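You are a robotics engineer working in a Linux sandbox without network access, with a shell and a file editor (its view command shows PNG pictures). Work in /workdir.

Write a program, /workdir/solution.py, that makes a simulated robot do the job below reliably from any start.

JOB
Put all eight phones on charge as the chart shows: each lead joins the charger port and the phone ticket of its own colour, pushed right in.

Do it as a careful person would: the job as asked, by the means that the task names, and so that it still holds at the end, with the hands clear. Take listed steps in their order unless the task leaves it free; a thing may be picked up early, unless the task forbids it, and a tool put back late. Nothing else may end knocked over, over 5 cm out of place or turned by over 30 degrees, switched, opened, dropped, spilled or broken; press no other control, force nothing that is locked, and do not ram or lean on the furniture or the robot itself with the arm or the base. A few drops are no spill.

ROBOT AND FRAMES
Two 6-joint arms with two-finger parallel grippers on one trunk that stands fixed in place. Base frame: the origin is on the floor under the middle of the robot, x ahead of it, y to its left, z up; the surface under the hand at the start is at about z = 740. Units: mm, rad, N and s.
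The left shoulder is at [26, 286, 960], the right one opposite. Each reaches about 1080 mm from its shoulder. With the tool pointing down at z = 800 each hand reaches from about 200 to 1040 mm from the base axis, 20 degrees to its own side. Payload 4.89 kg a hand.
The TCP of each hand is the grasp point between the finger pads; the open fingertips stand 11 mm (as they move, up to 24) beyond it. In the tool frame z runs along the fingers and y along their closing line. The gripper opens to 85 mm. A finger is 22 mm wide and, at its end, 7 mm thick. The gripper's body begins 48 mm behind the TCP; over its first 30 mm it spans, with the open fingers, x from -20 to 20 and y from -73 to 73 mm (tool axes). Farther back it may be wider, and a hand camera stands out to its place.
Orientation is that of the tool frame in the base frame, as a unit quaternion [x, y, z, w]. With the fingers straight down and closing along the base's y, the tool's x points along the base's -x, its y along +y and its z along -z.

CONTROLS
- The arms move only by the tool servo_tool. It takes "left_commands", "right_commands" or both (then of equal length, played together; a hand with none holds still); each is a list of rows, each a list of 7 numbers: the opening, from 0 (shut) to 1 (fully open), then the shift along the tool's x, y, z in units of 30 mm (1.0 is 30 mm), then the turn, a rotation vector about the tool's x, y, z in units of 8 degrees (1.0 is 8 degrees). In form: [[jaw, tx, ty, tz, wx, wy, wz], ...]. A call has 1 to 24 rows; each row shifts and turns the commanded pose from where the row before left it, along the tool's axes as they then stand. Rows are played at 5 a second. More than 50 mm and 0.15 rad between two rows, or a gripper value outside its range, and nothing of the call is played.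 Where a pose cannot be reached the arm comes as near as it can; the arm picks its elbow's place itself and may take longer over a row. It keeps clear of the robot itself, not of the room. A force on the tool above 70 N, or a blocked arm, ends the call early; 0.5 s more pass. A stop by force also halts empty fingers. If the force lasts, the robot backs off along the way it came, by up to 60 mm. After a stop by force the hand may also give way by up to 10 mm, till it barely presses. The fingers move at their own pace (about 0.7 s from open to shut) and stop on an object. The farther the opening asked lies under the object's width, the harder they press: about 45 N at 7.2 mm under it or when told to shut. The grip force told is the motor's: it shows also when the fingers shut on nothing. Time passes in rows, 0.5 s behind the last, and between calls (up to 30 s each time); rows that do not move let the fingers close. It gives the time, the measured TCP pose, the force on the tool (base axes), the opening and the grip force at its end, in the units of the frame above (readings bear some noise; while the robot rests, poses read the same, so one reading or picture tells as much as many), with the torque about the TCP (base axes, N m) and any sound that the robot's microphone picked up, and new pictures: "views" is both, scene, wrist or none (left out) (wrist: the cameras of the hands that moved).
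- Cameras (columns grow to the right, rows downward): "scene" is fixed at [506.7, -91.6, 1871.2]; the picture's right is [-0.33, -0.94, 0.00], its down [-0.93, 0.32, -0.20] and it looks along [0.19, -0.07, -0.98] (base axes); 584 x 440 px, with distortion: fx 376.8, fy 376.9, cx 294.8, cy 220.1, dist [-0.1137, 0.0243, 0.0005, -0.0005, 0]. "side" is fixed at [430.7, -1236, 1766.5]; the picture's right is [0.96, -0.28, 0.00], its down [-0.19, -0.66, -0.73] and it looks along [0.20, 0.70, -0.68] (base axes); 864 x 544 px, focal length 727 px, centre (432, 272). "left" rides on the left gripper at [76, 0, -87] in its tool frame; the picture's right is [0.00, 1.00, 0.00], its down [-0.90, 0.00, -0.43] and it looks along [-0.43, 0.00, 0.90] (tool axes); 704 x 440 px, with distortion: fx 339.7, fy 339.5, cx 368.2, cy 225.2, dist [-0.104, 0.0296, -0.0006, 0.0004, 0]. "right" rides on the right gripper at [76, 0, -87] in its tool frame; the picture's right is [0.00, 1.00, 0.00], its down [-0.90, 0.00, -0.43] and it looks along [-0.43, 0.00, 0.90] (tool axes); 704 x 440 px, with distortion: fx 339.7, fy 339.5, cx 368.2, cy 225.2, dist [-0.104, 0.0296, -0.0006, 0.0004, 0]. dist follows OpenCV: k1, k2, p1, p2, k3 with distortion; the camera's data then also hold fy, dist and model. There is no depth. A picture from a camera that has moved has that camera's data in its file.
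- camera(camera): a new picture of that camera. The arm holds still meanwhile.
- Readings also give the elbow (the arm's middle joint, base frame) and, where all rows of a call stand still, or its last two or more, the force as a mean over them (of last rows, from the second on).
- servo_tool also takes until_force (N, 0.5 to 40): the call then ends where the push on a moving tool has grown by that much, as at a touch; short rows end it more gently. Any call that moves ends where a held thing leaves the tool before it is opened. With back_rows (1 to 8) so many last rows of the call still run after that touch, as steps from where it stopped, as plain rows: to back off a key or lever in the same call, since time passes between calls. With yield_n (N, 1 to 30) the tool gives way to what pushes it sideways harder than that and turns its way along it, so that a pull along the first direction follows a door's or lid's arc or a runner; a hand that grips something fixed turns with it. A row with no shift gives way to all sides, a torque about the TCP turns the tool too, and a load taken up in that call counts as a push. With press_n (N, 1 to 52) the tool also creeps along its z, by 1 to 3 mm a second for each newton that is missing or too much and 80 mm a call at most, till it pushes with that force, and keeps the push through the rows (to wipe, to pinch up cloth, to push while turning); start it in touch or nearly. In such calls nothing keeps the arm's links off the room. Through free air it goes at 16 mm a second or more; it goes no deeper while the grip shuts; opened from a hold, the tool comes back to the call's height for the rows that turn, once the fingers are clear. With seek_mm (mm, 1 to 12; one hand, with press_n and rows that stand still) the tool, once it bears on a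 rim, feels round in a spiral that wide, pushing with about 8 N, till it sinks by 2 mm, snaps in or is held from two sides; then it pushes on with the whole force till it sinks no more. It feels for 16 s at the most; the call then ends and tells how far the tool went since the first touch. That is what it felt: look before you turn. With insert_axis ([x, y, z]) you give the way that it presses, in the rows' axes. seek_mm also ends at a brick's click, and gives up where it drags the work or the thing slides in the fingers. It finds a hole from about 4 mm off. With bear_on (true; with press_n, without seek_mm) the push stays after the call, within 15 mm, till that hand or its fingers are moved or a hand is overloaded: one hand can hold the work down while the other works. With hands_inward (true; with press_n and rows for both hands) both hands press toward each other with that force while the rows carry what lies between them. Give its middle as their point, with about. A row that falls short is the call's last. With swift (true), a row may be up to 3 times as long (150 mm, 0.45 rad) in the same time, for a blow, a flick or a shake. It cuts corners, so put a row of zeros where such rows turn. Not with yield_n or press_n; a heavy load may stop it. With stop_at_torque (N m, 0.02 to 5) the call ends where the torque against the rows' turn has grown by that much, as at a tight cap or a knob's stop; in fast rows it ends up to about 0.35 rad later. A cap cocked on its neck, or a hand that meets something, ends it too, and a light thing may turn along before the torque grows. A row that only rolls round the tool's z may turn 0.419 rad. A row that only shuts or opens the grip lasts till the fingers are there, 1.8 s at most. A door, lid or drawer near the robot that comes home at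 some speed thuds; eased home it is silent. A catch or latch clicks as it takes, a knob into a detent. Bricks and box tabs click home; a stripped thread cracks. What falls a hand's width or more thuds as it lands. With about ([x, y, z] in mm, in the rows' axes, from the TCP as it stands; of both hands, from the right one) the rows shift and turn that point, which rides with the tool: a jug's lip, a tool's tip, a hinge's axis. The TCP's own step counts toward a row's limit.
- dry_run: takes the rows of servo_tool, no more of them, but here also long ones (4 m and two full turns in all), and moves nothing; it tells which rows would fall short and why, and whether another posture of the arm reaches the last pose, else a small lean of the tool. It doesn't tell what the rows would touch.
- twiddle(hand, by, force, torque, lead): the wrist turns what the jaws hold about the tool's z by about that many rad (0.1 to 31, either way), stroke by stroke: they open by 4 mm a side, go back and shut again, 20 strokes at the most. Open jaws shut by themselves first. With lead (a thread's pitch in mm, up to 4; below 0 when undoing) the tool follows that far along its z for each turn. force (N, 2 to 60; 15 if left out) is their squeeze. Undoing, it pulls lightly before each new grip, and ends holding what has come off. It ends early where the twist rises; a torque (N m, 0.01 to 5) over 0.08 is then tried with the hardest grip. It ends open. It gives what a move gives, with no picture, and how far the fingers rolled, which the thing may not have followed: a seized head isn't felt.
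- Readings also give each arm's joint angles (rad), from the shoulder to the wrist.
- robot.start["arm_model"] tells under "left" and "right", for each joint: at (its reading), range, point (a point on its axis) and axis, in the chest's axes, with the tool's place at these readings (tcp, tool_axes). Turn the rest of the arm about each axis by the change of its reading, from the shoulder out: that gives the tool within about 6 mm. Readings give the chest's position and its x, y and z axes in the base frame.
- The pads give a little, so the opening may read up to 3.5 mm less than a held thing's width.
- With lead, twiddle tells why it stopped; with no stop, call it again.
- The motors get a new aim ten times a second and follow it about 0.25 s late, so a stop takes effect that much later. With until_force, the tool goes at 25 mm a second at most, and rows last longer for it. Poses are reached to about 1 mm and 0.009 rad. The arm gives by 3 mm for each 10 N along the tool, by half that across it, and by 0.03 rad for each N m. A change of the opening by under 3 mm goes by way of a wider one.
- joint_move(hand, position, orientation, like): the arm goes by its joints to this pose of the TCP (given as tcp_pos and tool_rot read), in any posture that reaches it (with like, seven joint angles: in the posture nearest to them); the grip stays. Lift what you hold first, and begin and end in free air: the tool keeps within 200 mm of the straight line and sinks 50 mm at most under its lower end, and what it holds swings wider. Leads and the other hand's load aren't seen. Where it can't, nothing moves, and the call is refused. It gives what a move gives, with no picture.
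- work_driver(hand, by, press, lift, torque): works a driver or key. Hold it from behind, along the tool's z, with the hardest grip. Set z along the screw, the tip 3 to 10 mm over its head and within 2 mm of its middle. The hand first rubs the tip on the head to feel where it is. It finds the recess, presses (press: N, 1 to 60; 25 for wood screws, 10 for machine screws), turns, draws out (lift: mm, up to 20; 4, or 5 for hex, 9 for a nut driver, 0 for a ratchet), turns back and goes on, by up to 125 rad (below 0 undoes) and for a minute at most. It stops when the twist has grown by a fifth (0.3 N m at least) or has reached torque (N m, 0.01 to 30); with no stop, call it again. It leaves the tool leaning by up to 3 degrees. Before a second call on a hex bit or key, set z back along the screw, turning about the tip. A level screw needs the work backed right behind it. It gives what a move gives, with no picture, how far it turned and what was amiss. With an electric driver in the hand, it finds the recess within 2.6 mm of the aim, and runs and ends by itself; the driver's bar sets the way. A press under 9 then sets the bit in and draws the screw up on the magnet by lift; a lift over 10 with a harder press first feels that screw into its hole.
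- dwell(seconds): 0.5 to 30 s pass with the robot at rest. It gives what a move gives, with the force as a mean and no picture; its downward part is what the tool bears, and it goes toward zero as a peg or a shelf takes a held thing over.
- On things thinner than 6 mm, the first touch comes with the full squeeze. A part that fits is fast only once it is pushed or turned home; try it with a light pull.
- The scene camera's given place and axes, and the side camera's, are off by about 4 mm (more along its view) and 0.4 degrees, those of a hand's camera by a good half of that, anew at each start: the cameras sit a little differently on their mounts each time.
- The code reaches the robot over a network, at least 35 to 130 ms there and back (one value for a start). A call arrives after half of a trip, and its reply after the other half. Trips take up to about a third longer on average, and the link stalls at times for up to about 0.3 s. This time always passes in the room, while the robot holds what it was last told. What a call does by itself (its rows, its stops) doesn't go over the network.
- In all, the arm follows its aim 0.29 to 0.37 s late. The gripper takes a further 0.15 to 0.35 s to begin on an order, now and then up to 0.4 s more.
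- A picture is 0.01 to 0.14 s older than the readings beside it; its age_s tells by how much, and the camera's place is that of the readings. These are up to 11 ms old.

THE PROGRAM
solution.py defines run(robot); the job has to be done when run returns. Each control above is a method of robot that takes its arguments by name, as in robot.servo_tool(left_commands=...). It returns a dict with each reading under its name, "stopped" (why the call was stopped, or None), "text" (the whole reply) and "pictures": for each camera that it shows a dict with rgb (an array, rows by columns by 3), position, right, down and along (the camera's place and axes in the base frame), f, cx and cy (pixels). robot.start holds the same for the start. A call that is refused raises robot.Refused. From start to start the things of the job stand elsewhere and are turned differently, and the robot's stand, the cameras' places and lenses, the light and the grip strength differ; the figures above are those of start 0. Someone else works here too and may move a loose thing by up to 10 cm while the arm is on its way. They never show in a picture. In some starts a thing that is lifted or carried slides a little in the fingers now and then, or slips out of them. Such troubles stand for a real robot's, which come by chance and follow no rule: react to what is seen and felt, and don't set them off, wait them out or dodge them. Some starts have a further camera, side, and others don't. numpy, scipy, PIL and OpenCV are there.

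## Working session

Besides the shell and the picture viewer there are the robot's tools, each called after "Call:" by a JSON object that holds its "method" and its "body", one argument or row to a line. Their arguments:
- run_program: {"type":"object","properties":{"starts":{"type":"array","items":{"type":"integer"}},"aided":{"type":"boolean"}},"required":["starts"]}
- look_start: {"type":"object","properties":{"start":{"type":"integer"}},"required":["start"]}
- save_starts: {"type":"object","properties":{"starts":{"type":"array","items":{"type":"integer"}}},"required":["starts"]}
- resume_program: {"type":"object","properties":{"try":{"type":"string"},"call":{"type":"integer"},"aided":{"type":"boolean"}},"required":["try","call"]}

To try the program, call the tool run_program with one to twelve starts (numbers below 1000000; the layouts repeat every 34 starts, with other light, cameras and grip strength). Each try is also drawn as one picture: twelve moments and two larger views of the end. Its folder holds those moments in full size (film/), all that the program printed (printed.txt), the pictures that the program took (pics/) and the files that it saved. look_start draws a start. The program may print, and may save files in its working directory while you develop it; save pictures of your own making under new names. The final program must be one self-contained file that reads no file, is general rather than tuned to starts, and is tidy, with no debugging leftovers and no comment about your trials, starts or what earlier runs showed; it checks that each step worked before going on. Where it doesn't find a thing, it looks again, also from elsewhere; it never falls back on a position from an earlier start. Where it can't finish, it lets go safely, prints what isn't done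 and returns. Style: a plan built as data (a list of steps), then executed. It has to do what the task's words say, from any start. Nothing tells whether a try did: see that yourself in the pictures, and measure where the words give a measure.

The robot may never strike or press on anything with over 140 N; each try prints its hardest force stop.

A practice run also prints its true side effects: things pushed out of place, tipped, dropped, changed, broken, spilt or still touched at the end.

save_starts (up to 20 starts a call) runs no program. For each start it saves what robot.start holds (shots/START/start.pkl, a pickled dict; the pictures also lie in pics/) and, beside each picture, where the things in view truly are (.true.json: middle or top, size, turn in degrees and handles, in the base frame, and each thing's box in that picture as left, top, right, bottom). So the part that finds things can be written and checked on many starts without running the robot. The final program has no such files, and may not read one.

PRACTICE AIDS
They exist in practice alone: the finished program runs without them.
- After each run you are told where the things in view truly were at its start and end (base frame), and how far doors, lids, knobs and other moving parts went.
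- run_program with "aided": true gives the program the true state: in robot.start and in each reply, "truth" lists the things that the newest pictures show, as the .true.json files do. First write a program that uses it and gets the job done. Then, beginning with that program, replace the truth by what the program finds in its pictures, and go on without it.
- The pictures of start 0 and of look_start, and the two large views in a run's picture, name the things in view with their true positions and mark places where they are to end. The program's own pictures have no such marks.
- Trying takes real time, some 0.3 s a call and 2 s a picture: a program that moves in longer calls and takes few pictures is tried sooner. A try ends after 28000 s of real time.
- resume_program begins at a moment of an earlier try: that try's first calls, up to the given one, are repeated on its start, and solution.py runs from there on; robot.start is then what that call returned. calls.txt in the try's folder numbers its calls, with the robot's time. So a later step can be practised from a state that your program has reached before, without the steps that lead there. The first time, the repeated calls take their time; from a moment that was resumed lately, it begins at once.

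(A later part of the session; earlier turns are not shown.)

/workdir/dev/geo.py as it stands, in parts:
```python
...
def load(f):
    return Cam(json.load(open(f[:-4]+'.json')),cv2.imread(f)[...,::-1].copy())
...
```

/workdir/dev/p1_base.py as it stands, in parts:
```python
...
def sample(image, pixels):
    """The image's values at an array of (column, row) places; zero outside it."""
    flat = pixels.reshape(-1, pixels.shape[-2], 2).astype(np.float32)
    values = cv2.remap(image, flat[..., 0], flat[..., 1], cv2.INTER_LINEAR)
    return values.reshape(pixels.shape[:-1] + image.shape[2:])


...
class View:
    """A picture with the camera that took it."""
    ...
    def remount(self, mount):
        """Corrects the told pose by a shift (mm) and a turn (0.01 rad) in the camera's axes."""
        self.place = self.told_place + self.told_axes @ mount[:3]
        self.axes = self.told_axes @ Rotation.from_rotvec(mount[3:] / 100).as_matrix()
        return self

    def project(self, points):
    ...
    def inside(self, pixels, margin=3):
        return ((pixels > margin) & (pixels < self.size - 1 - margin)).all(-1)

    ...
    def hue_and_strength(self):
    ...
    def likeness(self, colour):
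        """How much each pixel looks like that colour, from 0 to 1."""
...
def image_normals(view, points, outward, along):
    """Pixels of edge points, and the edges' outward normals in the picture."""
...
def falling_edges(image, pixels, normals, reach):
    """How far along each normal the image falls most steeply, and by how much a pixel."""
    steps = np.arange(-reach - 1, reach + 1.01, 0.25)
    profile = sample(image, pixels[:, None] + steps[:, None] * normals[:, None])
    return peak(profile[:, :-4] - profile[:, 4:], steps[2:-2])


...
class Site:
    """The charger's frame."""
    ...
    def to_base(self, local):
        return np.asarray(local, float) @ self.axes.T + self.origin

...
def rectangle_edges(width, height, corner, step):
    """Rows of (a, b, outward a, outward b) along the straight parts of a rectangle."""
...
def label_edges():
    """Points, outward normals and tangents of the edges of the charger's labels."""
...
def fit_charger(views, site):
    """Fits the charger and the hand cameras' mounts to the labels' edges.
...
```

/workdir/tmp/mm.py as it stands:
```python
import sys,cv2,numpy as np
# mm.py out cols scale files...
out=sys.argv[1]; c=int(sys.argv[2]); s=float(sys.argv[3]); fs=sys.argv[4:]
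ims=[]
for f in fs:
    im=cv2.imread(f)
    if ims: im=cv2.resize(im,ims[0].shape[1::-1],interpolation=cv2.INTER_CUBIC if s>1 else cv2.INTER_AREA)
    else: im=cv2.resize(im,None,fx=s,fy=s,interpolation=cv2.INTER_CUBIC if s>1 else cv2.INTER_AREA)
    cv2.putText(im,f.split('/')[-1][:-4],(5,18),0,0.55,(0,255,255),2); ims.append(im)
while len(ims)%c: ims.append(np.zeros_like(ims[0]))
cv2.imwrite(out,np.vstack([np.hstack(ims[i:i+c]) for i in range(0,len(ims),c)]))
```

View /workdir/runs/005_start28/film.png

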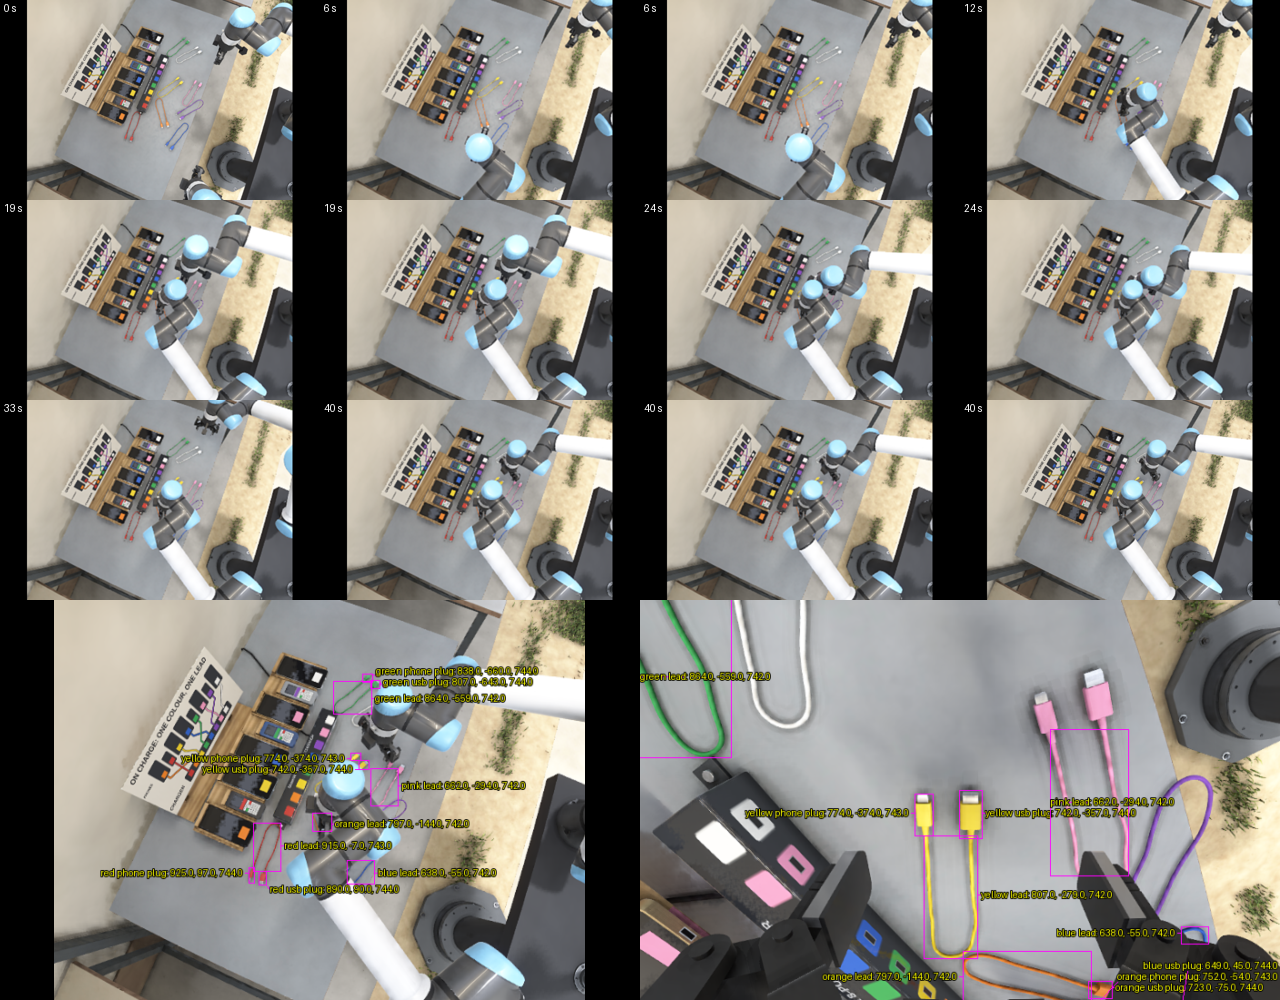

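```bash
cd /workdir; python3 - <<'E'
import pickle
for e in pickle.load(open('runs/005_start28/log.pkl','rb')):
    if e['call']=='servo_tool' and (e['stopped'] or any('short' in k for k in e)): print(e['n'],e['stopped'],{k:v for k,v in e.items() if 'short' in k})
E
cat > dev/tools.py <<'E'
import json,glob,pickle,cv2,numpy as np
def pic(f):
    d=json.load(open(f[:-4]+'.json')); d['rgb']=cv2.imread(f)[...,::-1].copy(); return d
def pics(run,h): return [f for f in sorted(glob.glob(f'{run}/pics/*_{h}.png'),key=lambda f:int(f.split('/')[-1].split('_')[0])) if '/000_' not in f]
E
cat > tmp/t6.py <<'E'
import sys; sys.path.insert(0,'dev')
import p1_base as B
from p1_base import *
from tools import *
S={27:(825,-80),29:(825,-130),21:(825,-130),1:(825,-180),16:(825,-180)}
data=[]
for s,(x,y) in S.items():
    V={'left':[View(pic(f)) for f in pics(f'runs/005_start{s}','left')[1:]],'right':[View(pic(f)) for f in pics(f'runs/005_start{s}','right')[1:7]]}
    site,m,ag=fit_charger(V,Site(x,y,770,0))
    P,O,A=label_edges(); obs=[]
    for hi,h in enumerate(V):
        for v in V[h]:
            px,n=image_normals(v.remount(m[h]),site.to_base(P),O,A); o,f=falling_edges(v.rgb.sum(2),px,n,1.5)
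            g=(f>25)&(abs(o)<1.2)&v.inside(px,4); obs.append((hi,v,g,(px+o[:,None]*n)[g],n[g]))
    data.append((site,m,obs))
top=P[:,0]>1
def model(k):
    Q=P+O*np.where(top,k[0],k[1])[:,None]; Q[top]+=[k[2],0,k[3]]; Q[:,1]*=1+k[4]/100; Q[top]+=O[top]*[k[5],0,0]; return Q
def res(x,sp=False):
    Q=model(x[:7]); r=[]
    for i,(site,m,obs) in enumerate(data):
        z=x[7+15*i:22+15*i]; W=Site(z[0],z[1],770,z[2]).to_base(Q)
        for hi,v,g,t,n in obs: r.append(((v.remount(z[3+6*hi:9+6*hi]).project(W[g])-t)*n).sum(1)+x[6])
    return r if sp else np.concatenate(r)
x=np.concatenate([np.zeros(7)]+[np.r_[s.origin[:2],s.heading,m['left'],m['right']] for s,m,_ in data])
x=least_squares(res,x,loss='cauchy',f_scale=.3,max_nfev=15).x
np.set_printoptions(precision=2,suppress=True,linewidth=160)
print(x[:7]); print(x[7:].reshape(-1,15)); print(np.array([np.median(abs(r)) for r in res(x,True)]).reshape(5,-1))
pickle.dump({s:x[7+15*i:22+15*i] for i,s in enumerate(S)},open('tmp/cal5.pkl','wb'))
E
python3 tmp/t6.py;  python3 tmp/mm.py tmp/a.png 3 .8 $(ls runs/005_start29/pics/*right.png | sed -n '2,10p')
```

```text
19 stopped in row 3 (left hand): the force on the tool passed its limit at 98 N (the readings are from after the stop) (hand on the other arm); the commanded pose is now the measured one {}
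21 stopped in row 3 (left hand): the force on the tool passed its limit at 107 N (the readings are from after the stop) (hand on the other arm); the commanded pose is now the measured one {}
[ 0.1   0.06  0.01  0.05  0.03 -0.12  0.11]
[[ 824.84  -79.79   -0.     -0.63   -0.81    1.71    0.11   -0.26   -0.12    1.2    -0.36   -0.71   -0.11    0.05    0.3 ]
 [ 825.35 -130.01    0.01    2.24    1.18   -1.71   -0.22    0.15   -0.44    1.57    0.34   -0.75   -0.28   -0.46   -0.45]
 [ 825.29 -130.35    0.01    2.8     0.76   -2.      0.31   -0.05   -0.05   -0.88    0.23    2.     -0.2    -0.34   -0.41]
 [ 825.28 -179.92   -0.05    0.28    0.29   -0.23    0.4    -0.18    0.06   -0.95   -1.87   -1.55   -0.17   -0.08    0.33]
 [ 825.1  -181.19    0.01   -2.04    1.77   -1.83    0.08    0.95    0.04   -0.42   -1.44   -5.32   -0.28    0.34    0.1 ]]
[[0.16 0.22 0.35 0.25 0.19 0.32 0.23 0.28 0.23]
 [0.14 0.22 0.36 0.24 0.2  0.2  0.26 0.23 0.14]
 [0.16 0.41 0.75 0.24 0.15 0.22 0.22 0.24 0.15]
 [0.18 0.18 0.92 0.22 0.19 0.33 0.18 0.22 0.21]
 [0.14 0.3  0.3  0.3  0.17 0.21 0.29 0.23 0.14]]
```

View /workdir/tmp/a.png

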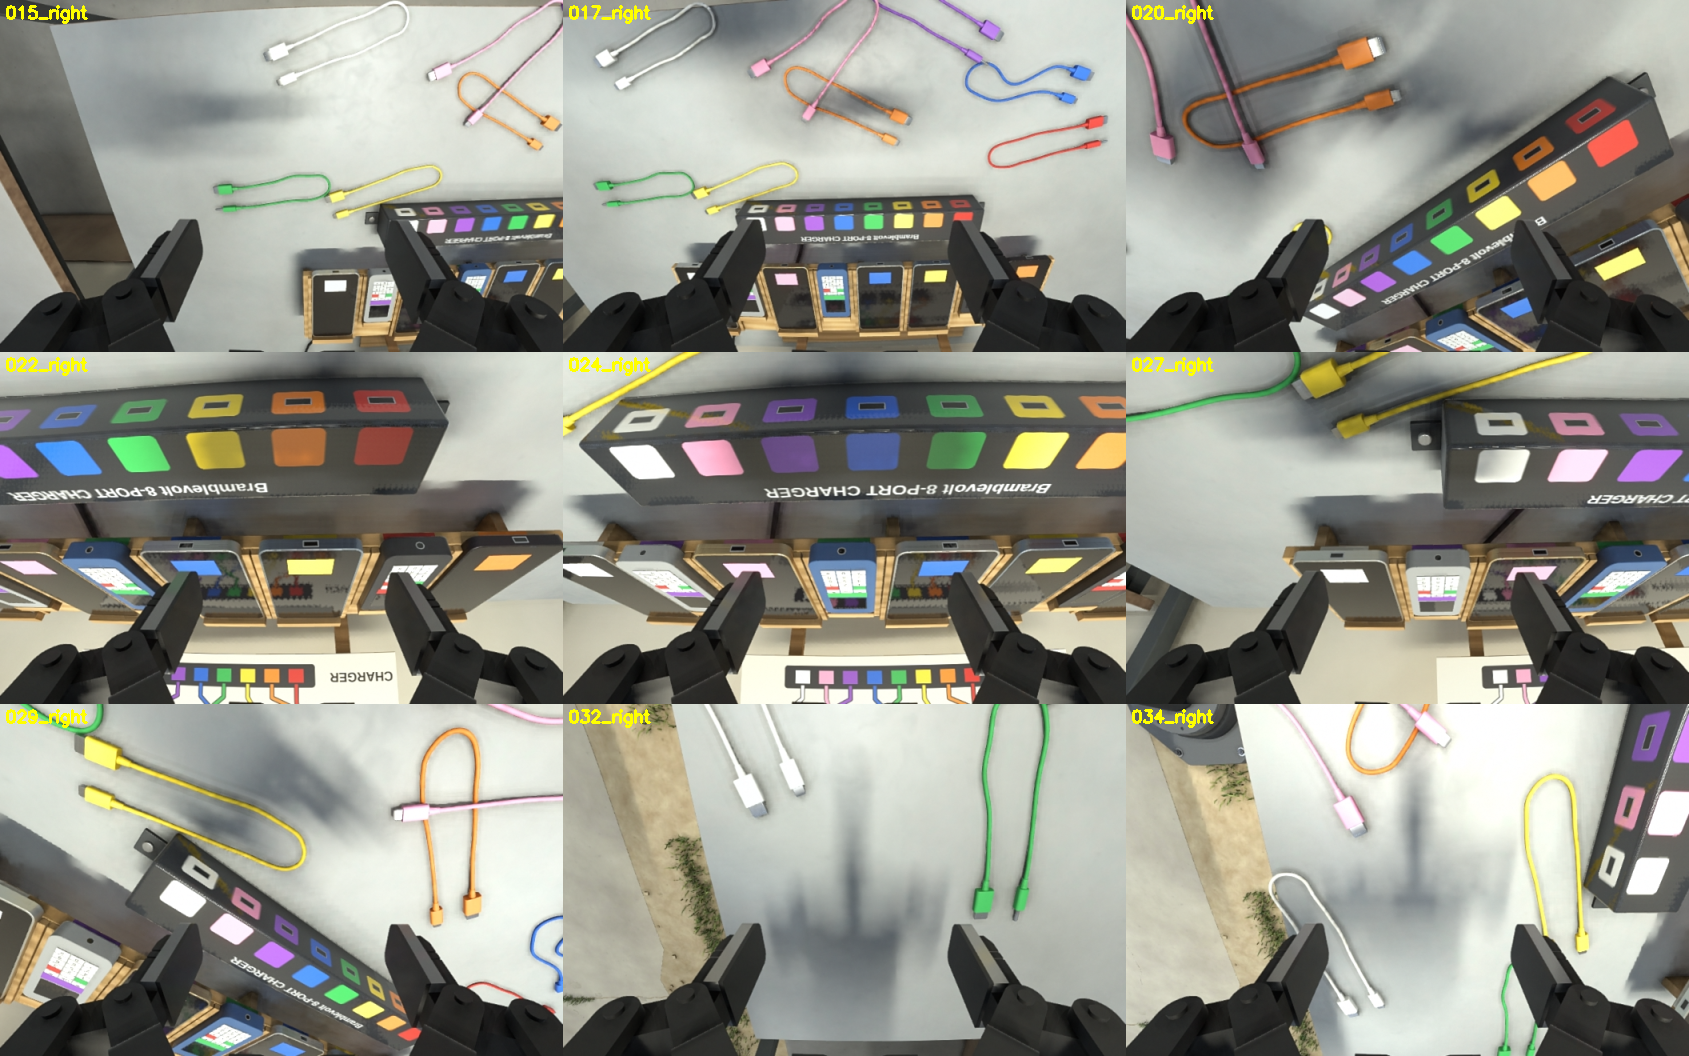

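```bash
cd /workdir; cat > tmp/t7.py <<'E'
import sys; sys.path.insert(0,'dev')
from p1_base import *
from tools import *
m=np.load('tmp/x0.npy')[-6:]
def rect(v,o,a,b,wa,wb,ppm):
    A,Bb=np.meshgrid(np.arange(-wa,wa,1/ppm),np.arange(-wb,wb,1/ppm))
    im=sample(v.rgb,v.project(np.array(o)+A[...,None]*np.array(a)+Bb[...,None]*np.array(b))).astype(np.uint8).copy()
    for k in range(-wa,wa): cv2.line(im,((k+wa)*ppm,0),((k+wa)*ppm,6 if k%5 else 14),(0,255,255),1)
    for k in range(-wb,wb): cv2.line(im,(0,(k+wb)*ppm),(6 if k%5 else 14,(k+wb)*ppm),(0,255,255),1)
    return im
def V(n): return View(pic(f'runs/003_start0/pics/{n}_right.png'),m)
v=V('024'); o=[]
o.append(rect(v,[697,-415,748],[0,-1,0],[1,0,0],30,12,12))
o.append(rect(v,[733,-415,746.5],[0,-1,0],[1,0,0],30,12,12))
for n in('028','031'):
    v=V(n)
    for z in(749,744.5): o.append(rect(v,[641,-156,z],[0,1,0],[1,0,0],30,12,12))
cv2.imwrite('tmp/a.png',np.vstack([np.hstack(o[i:i+2]) for i in(0,2,4)])[...,::-1])
# sockets
cal=pickle.load(open('tmp/cal5.pkl','rb'))
from scipy.optimize import minimize
PH=[270,194,118.8,31,-44.5,-119,-195,-270]; Z=[40.3,43.5,40.3,40.3,43.5,40.3,43.5,40.3]
for s,z in cal.items():
    site=Site(z[0],z[1],770,z[2]); vs=[View(pic(f),z[9:15]) for f in pics(f'runs/005_start{s}','right')[3:6]]
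    out=[]
    for y,h in zip(PH,Z):
        if h>42: a=np.arange(12)*np.pi/6; e=np.c_[np.cos(a)*2.3,np.sin(a)*2.3,np.cos(a),np.sin(a)]
        else: e=rectangle_edges(9.6,3.6,.8,1.)
        rim=np.c_[0*e[:,0],e[:,:2]+.4*e[:,2:]]; ins=np.c_[0*e[:,0],e[:,:2]-.6*e[:,2:]]
        def sc(p):
            return -sum((sample(v.rgb.sum(2),v.project(site.to_base(rim+p)))-sample(v.rgb.sum(2),v.project(site.to_base(ins+p)))).mean() for v in vs if v.inside(v.project(site.to_base(np.array([80,y,h]))),20))
        c=min(([80,y+dy,h+dz] for dy in np.arange(-3,3,.4) for dz in np.arange(-2,2,.4)),key=lambda p:sc(np.array(p)))
        r=minimize(sc,c,method='Nelder-Mead',options=dict(initial_simplex=np.array(c)+np.vstack([[0,0,0],.4*np.eye(3)])))
        out.append('%.1f %.1f %.1f (%d)'%(*r.x,-r.fun))
    print(s,' | '.join(out))
E
python3 tmp/t7.py
```

```text
27 80.0 269.1 39.6 (74) | 80.0 194.0 42.8 (74) | 79.5 119.1 40.4 (207) | 79.7 31.3 40.3 (211) | 79.7 -43.7 43.4 (229) | 79.7 -118.7 40.4 (231) | 79.7 -193.7 43.5 (201) | 80.1 -268.9 40.3 (128)
29 80.1 269.3 40.1 (195) | 80.3 194.2 43.0 (171) | 79.9 119.1 40.5 (471) | 79.6 31.0 40.7 (429) | 79.4 -43.9 43.8 (498) | 79.3 -118.9 41.0 (440) | 79.3 -193.8 43.9 (383) | 79.9 -269.1 40.6 (197)
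21 80.1 269.8 40.4 (176) | 80.3 194.6 43.4 (154) | 79.5 119.0 40.7 (482) | 79.6 31.1 40.7 (387) | 79.7 -44.0 43.6 (510) | 79.6 -119.0 40.7 (456) | 79.7 -194.1 43.7 (364) | 80.0 -269.3 40.4 (220)
1 80.2 270.3 40.5 (92) | 80.4 194.8 43.3 (83) | 79.6 119.3 40.7 (230) | 80.1 31.3 40.3 (237) | 79.8 -43.8 43.4 (237) | 79.6 -118.9 40.6 (257) | 79.7 -193.8 43.4 (260) | 80.0 -268.9 40.2 (143)
16 80.0 269.5 40.3 (214) | 80.3 194.4 43.2 (184) | 80.0 119.2 40.4 (520) | 79.8 31.0 40.5 (457) | 79.7 -44.0 43.6 (549) | 79.4 -119.0 40.8 (491) | 79.4 -193.9 43.7 (403) | 79.9 -269.1 40.6 (219)
```

View /workdir/tmp/a.png

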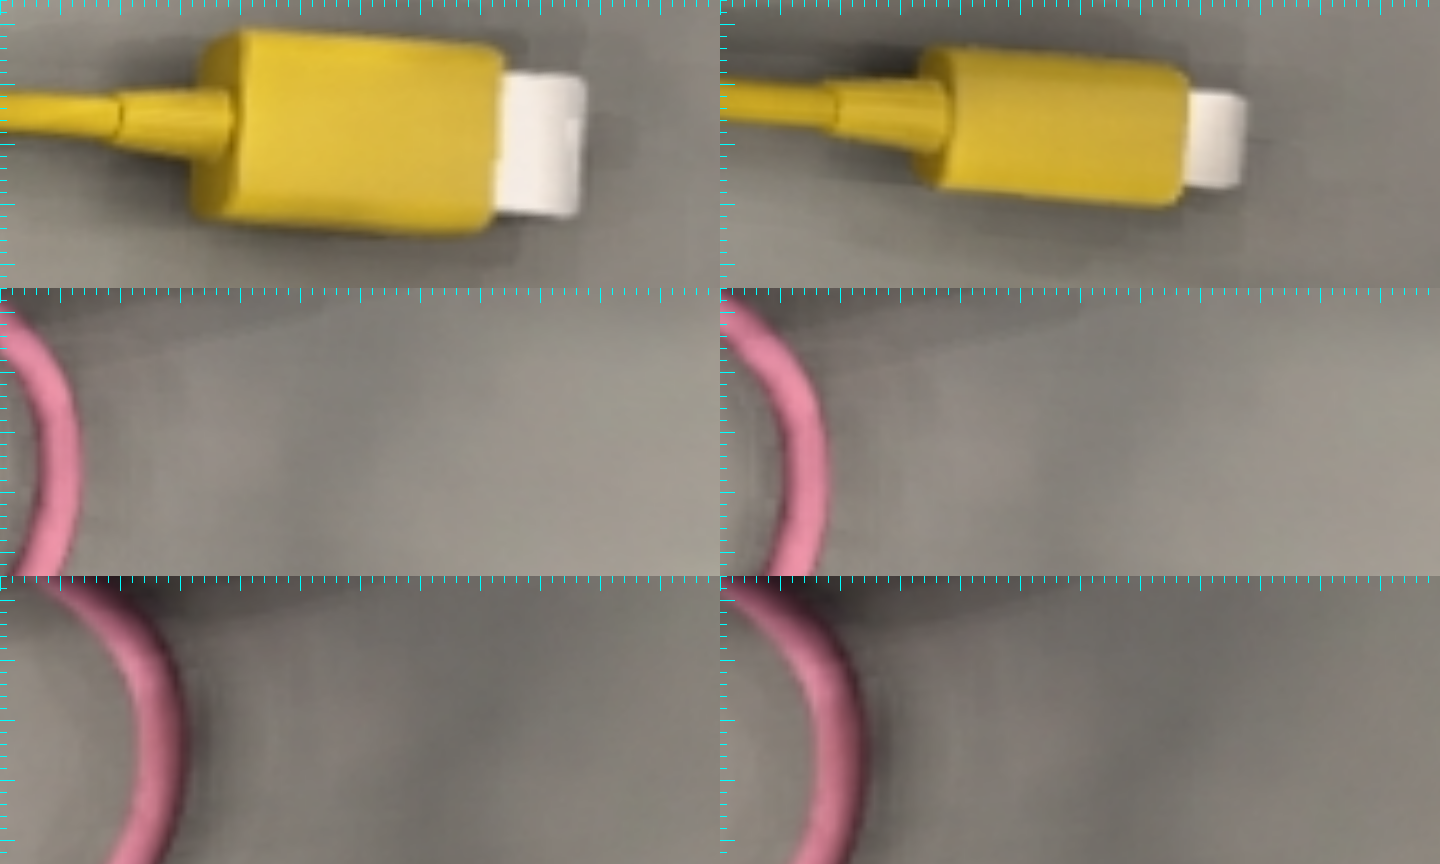

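```bash
cd /workdir; python3 - <<'E'
import cv2,numpy as np,glob
def c(f,x,y,w,h,s): return cv2.resize(cv2.imread(f)[y:y+h,x:x+w],None,fx=s,fy=s,interpolation=cv2.INTER_CUBIC)
import sys; sys.path.insert(0,'dev')
from p1_base import *
from tools import *
rows=[[],[],[]]
for s in (1,16,21,27,29):
    f=pics(f'runs/005_start{s}','right')[7]; v=View(pic(f)); L=v.likeness('white')
    b=cv2.blur(L[:280,100:600],(15,15)); y,x=np.unravel_index(b.argmax(),b.shape); x+=100
    x=int(np.clip(x-55,0,590)); y=int(np.clip(y-55,0,330))
    rows[0].append(c(f,x,y,110,110,3))
    rows[1].append(cv2.resize(np.dstack([L[y:y+110,x:x+110]*255]*3).astype(np.uint8),None,fx=3,fy=3))
rows[2]=[c('runs/003_start0/pics/028_right.png',320,195,110,110,3),c('runs/003_start0/pics/031_right.png',290,225,110,110,3),c('runs/005_start29/pics/034_right.png',220,80,110,110,3),c('runs/005_start29/pics/029_right.png',460,80,110,110,3),c('runs/005_start29/pics/032_right.png',490,180,110,110,3)]
cv2.imwrite('tmp/a.png',np.vstack([np.hstack(r) for r in rows]))
for f,x,y in [('034',280,135),('029',515,137),('029',125,62),('015',550,92),('015',688,155),('017',420,148)]:
    v=View(pic(f'runs/005_start29/pics/{f}_right.png')); h,s=v.hue_and_strength(); print(v.rgb[y,x],v.grey,h[y,x],s[y,x],v.maps['level'][y,x])
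E
```

```text
[254. 253. 254.] [232. 234. 224.] 255.733 0.042912986 1.1039872
[255. 255. 255.] [223. 227. 216.] 260.89304 0.044724513 1.1481504
[255. 254. 131.] [223. 227. 216.] 57.46081 0.42427835 0.9568141
[255. 243. 255.] [214. 217. 207.] 278.19348 0.08279158 1.1807576
[254. 203. 122.] [214. 217. 207.] 34.860706 0.45521277 0.90715283
[255. 168.  90.] [207. 212. 204.] 26.463835 0.58543515 0.8199169
```

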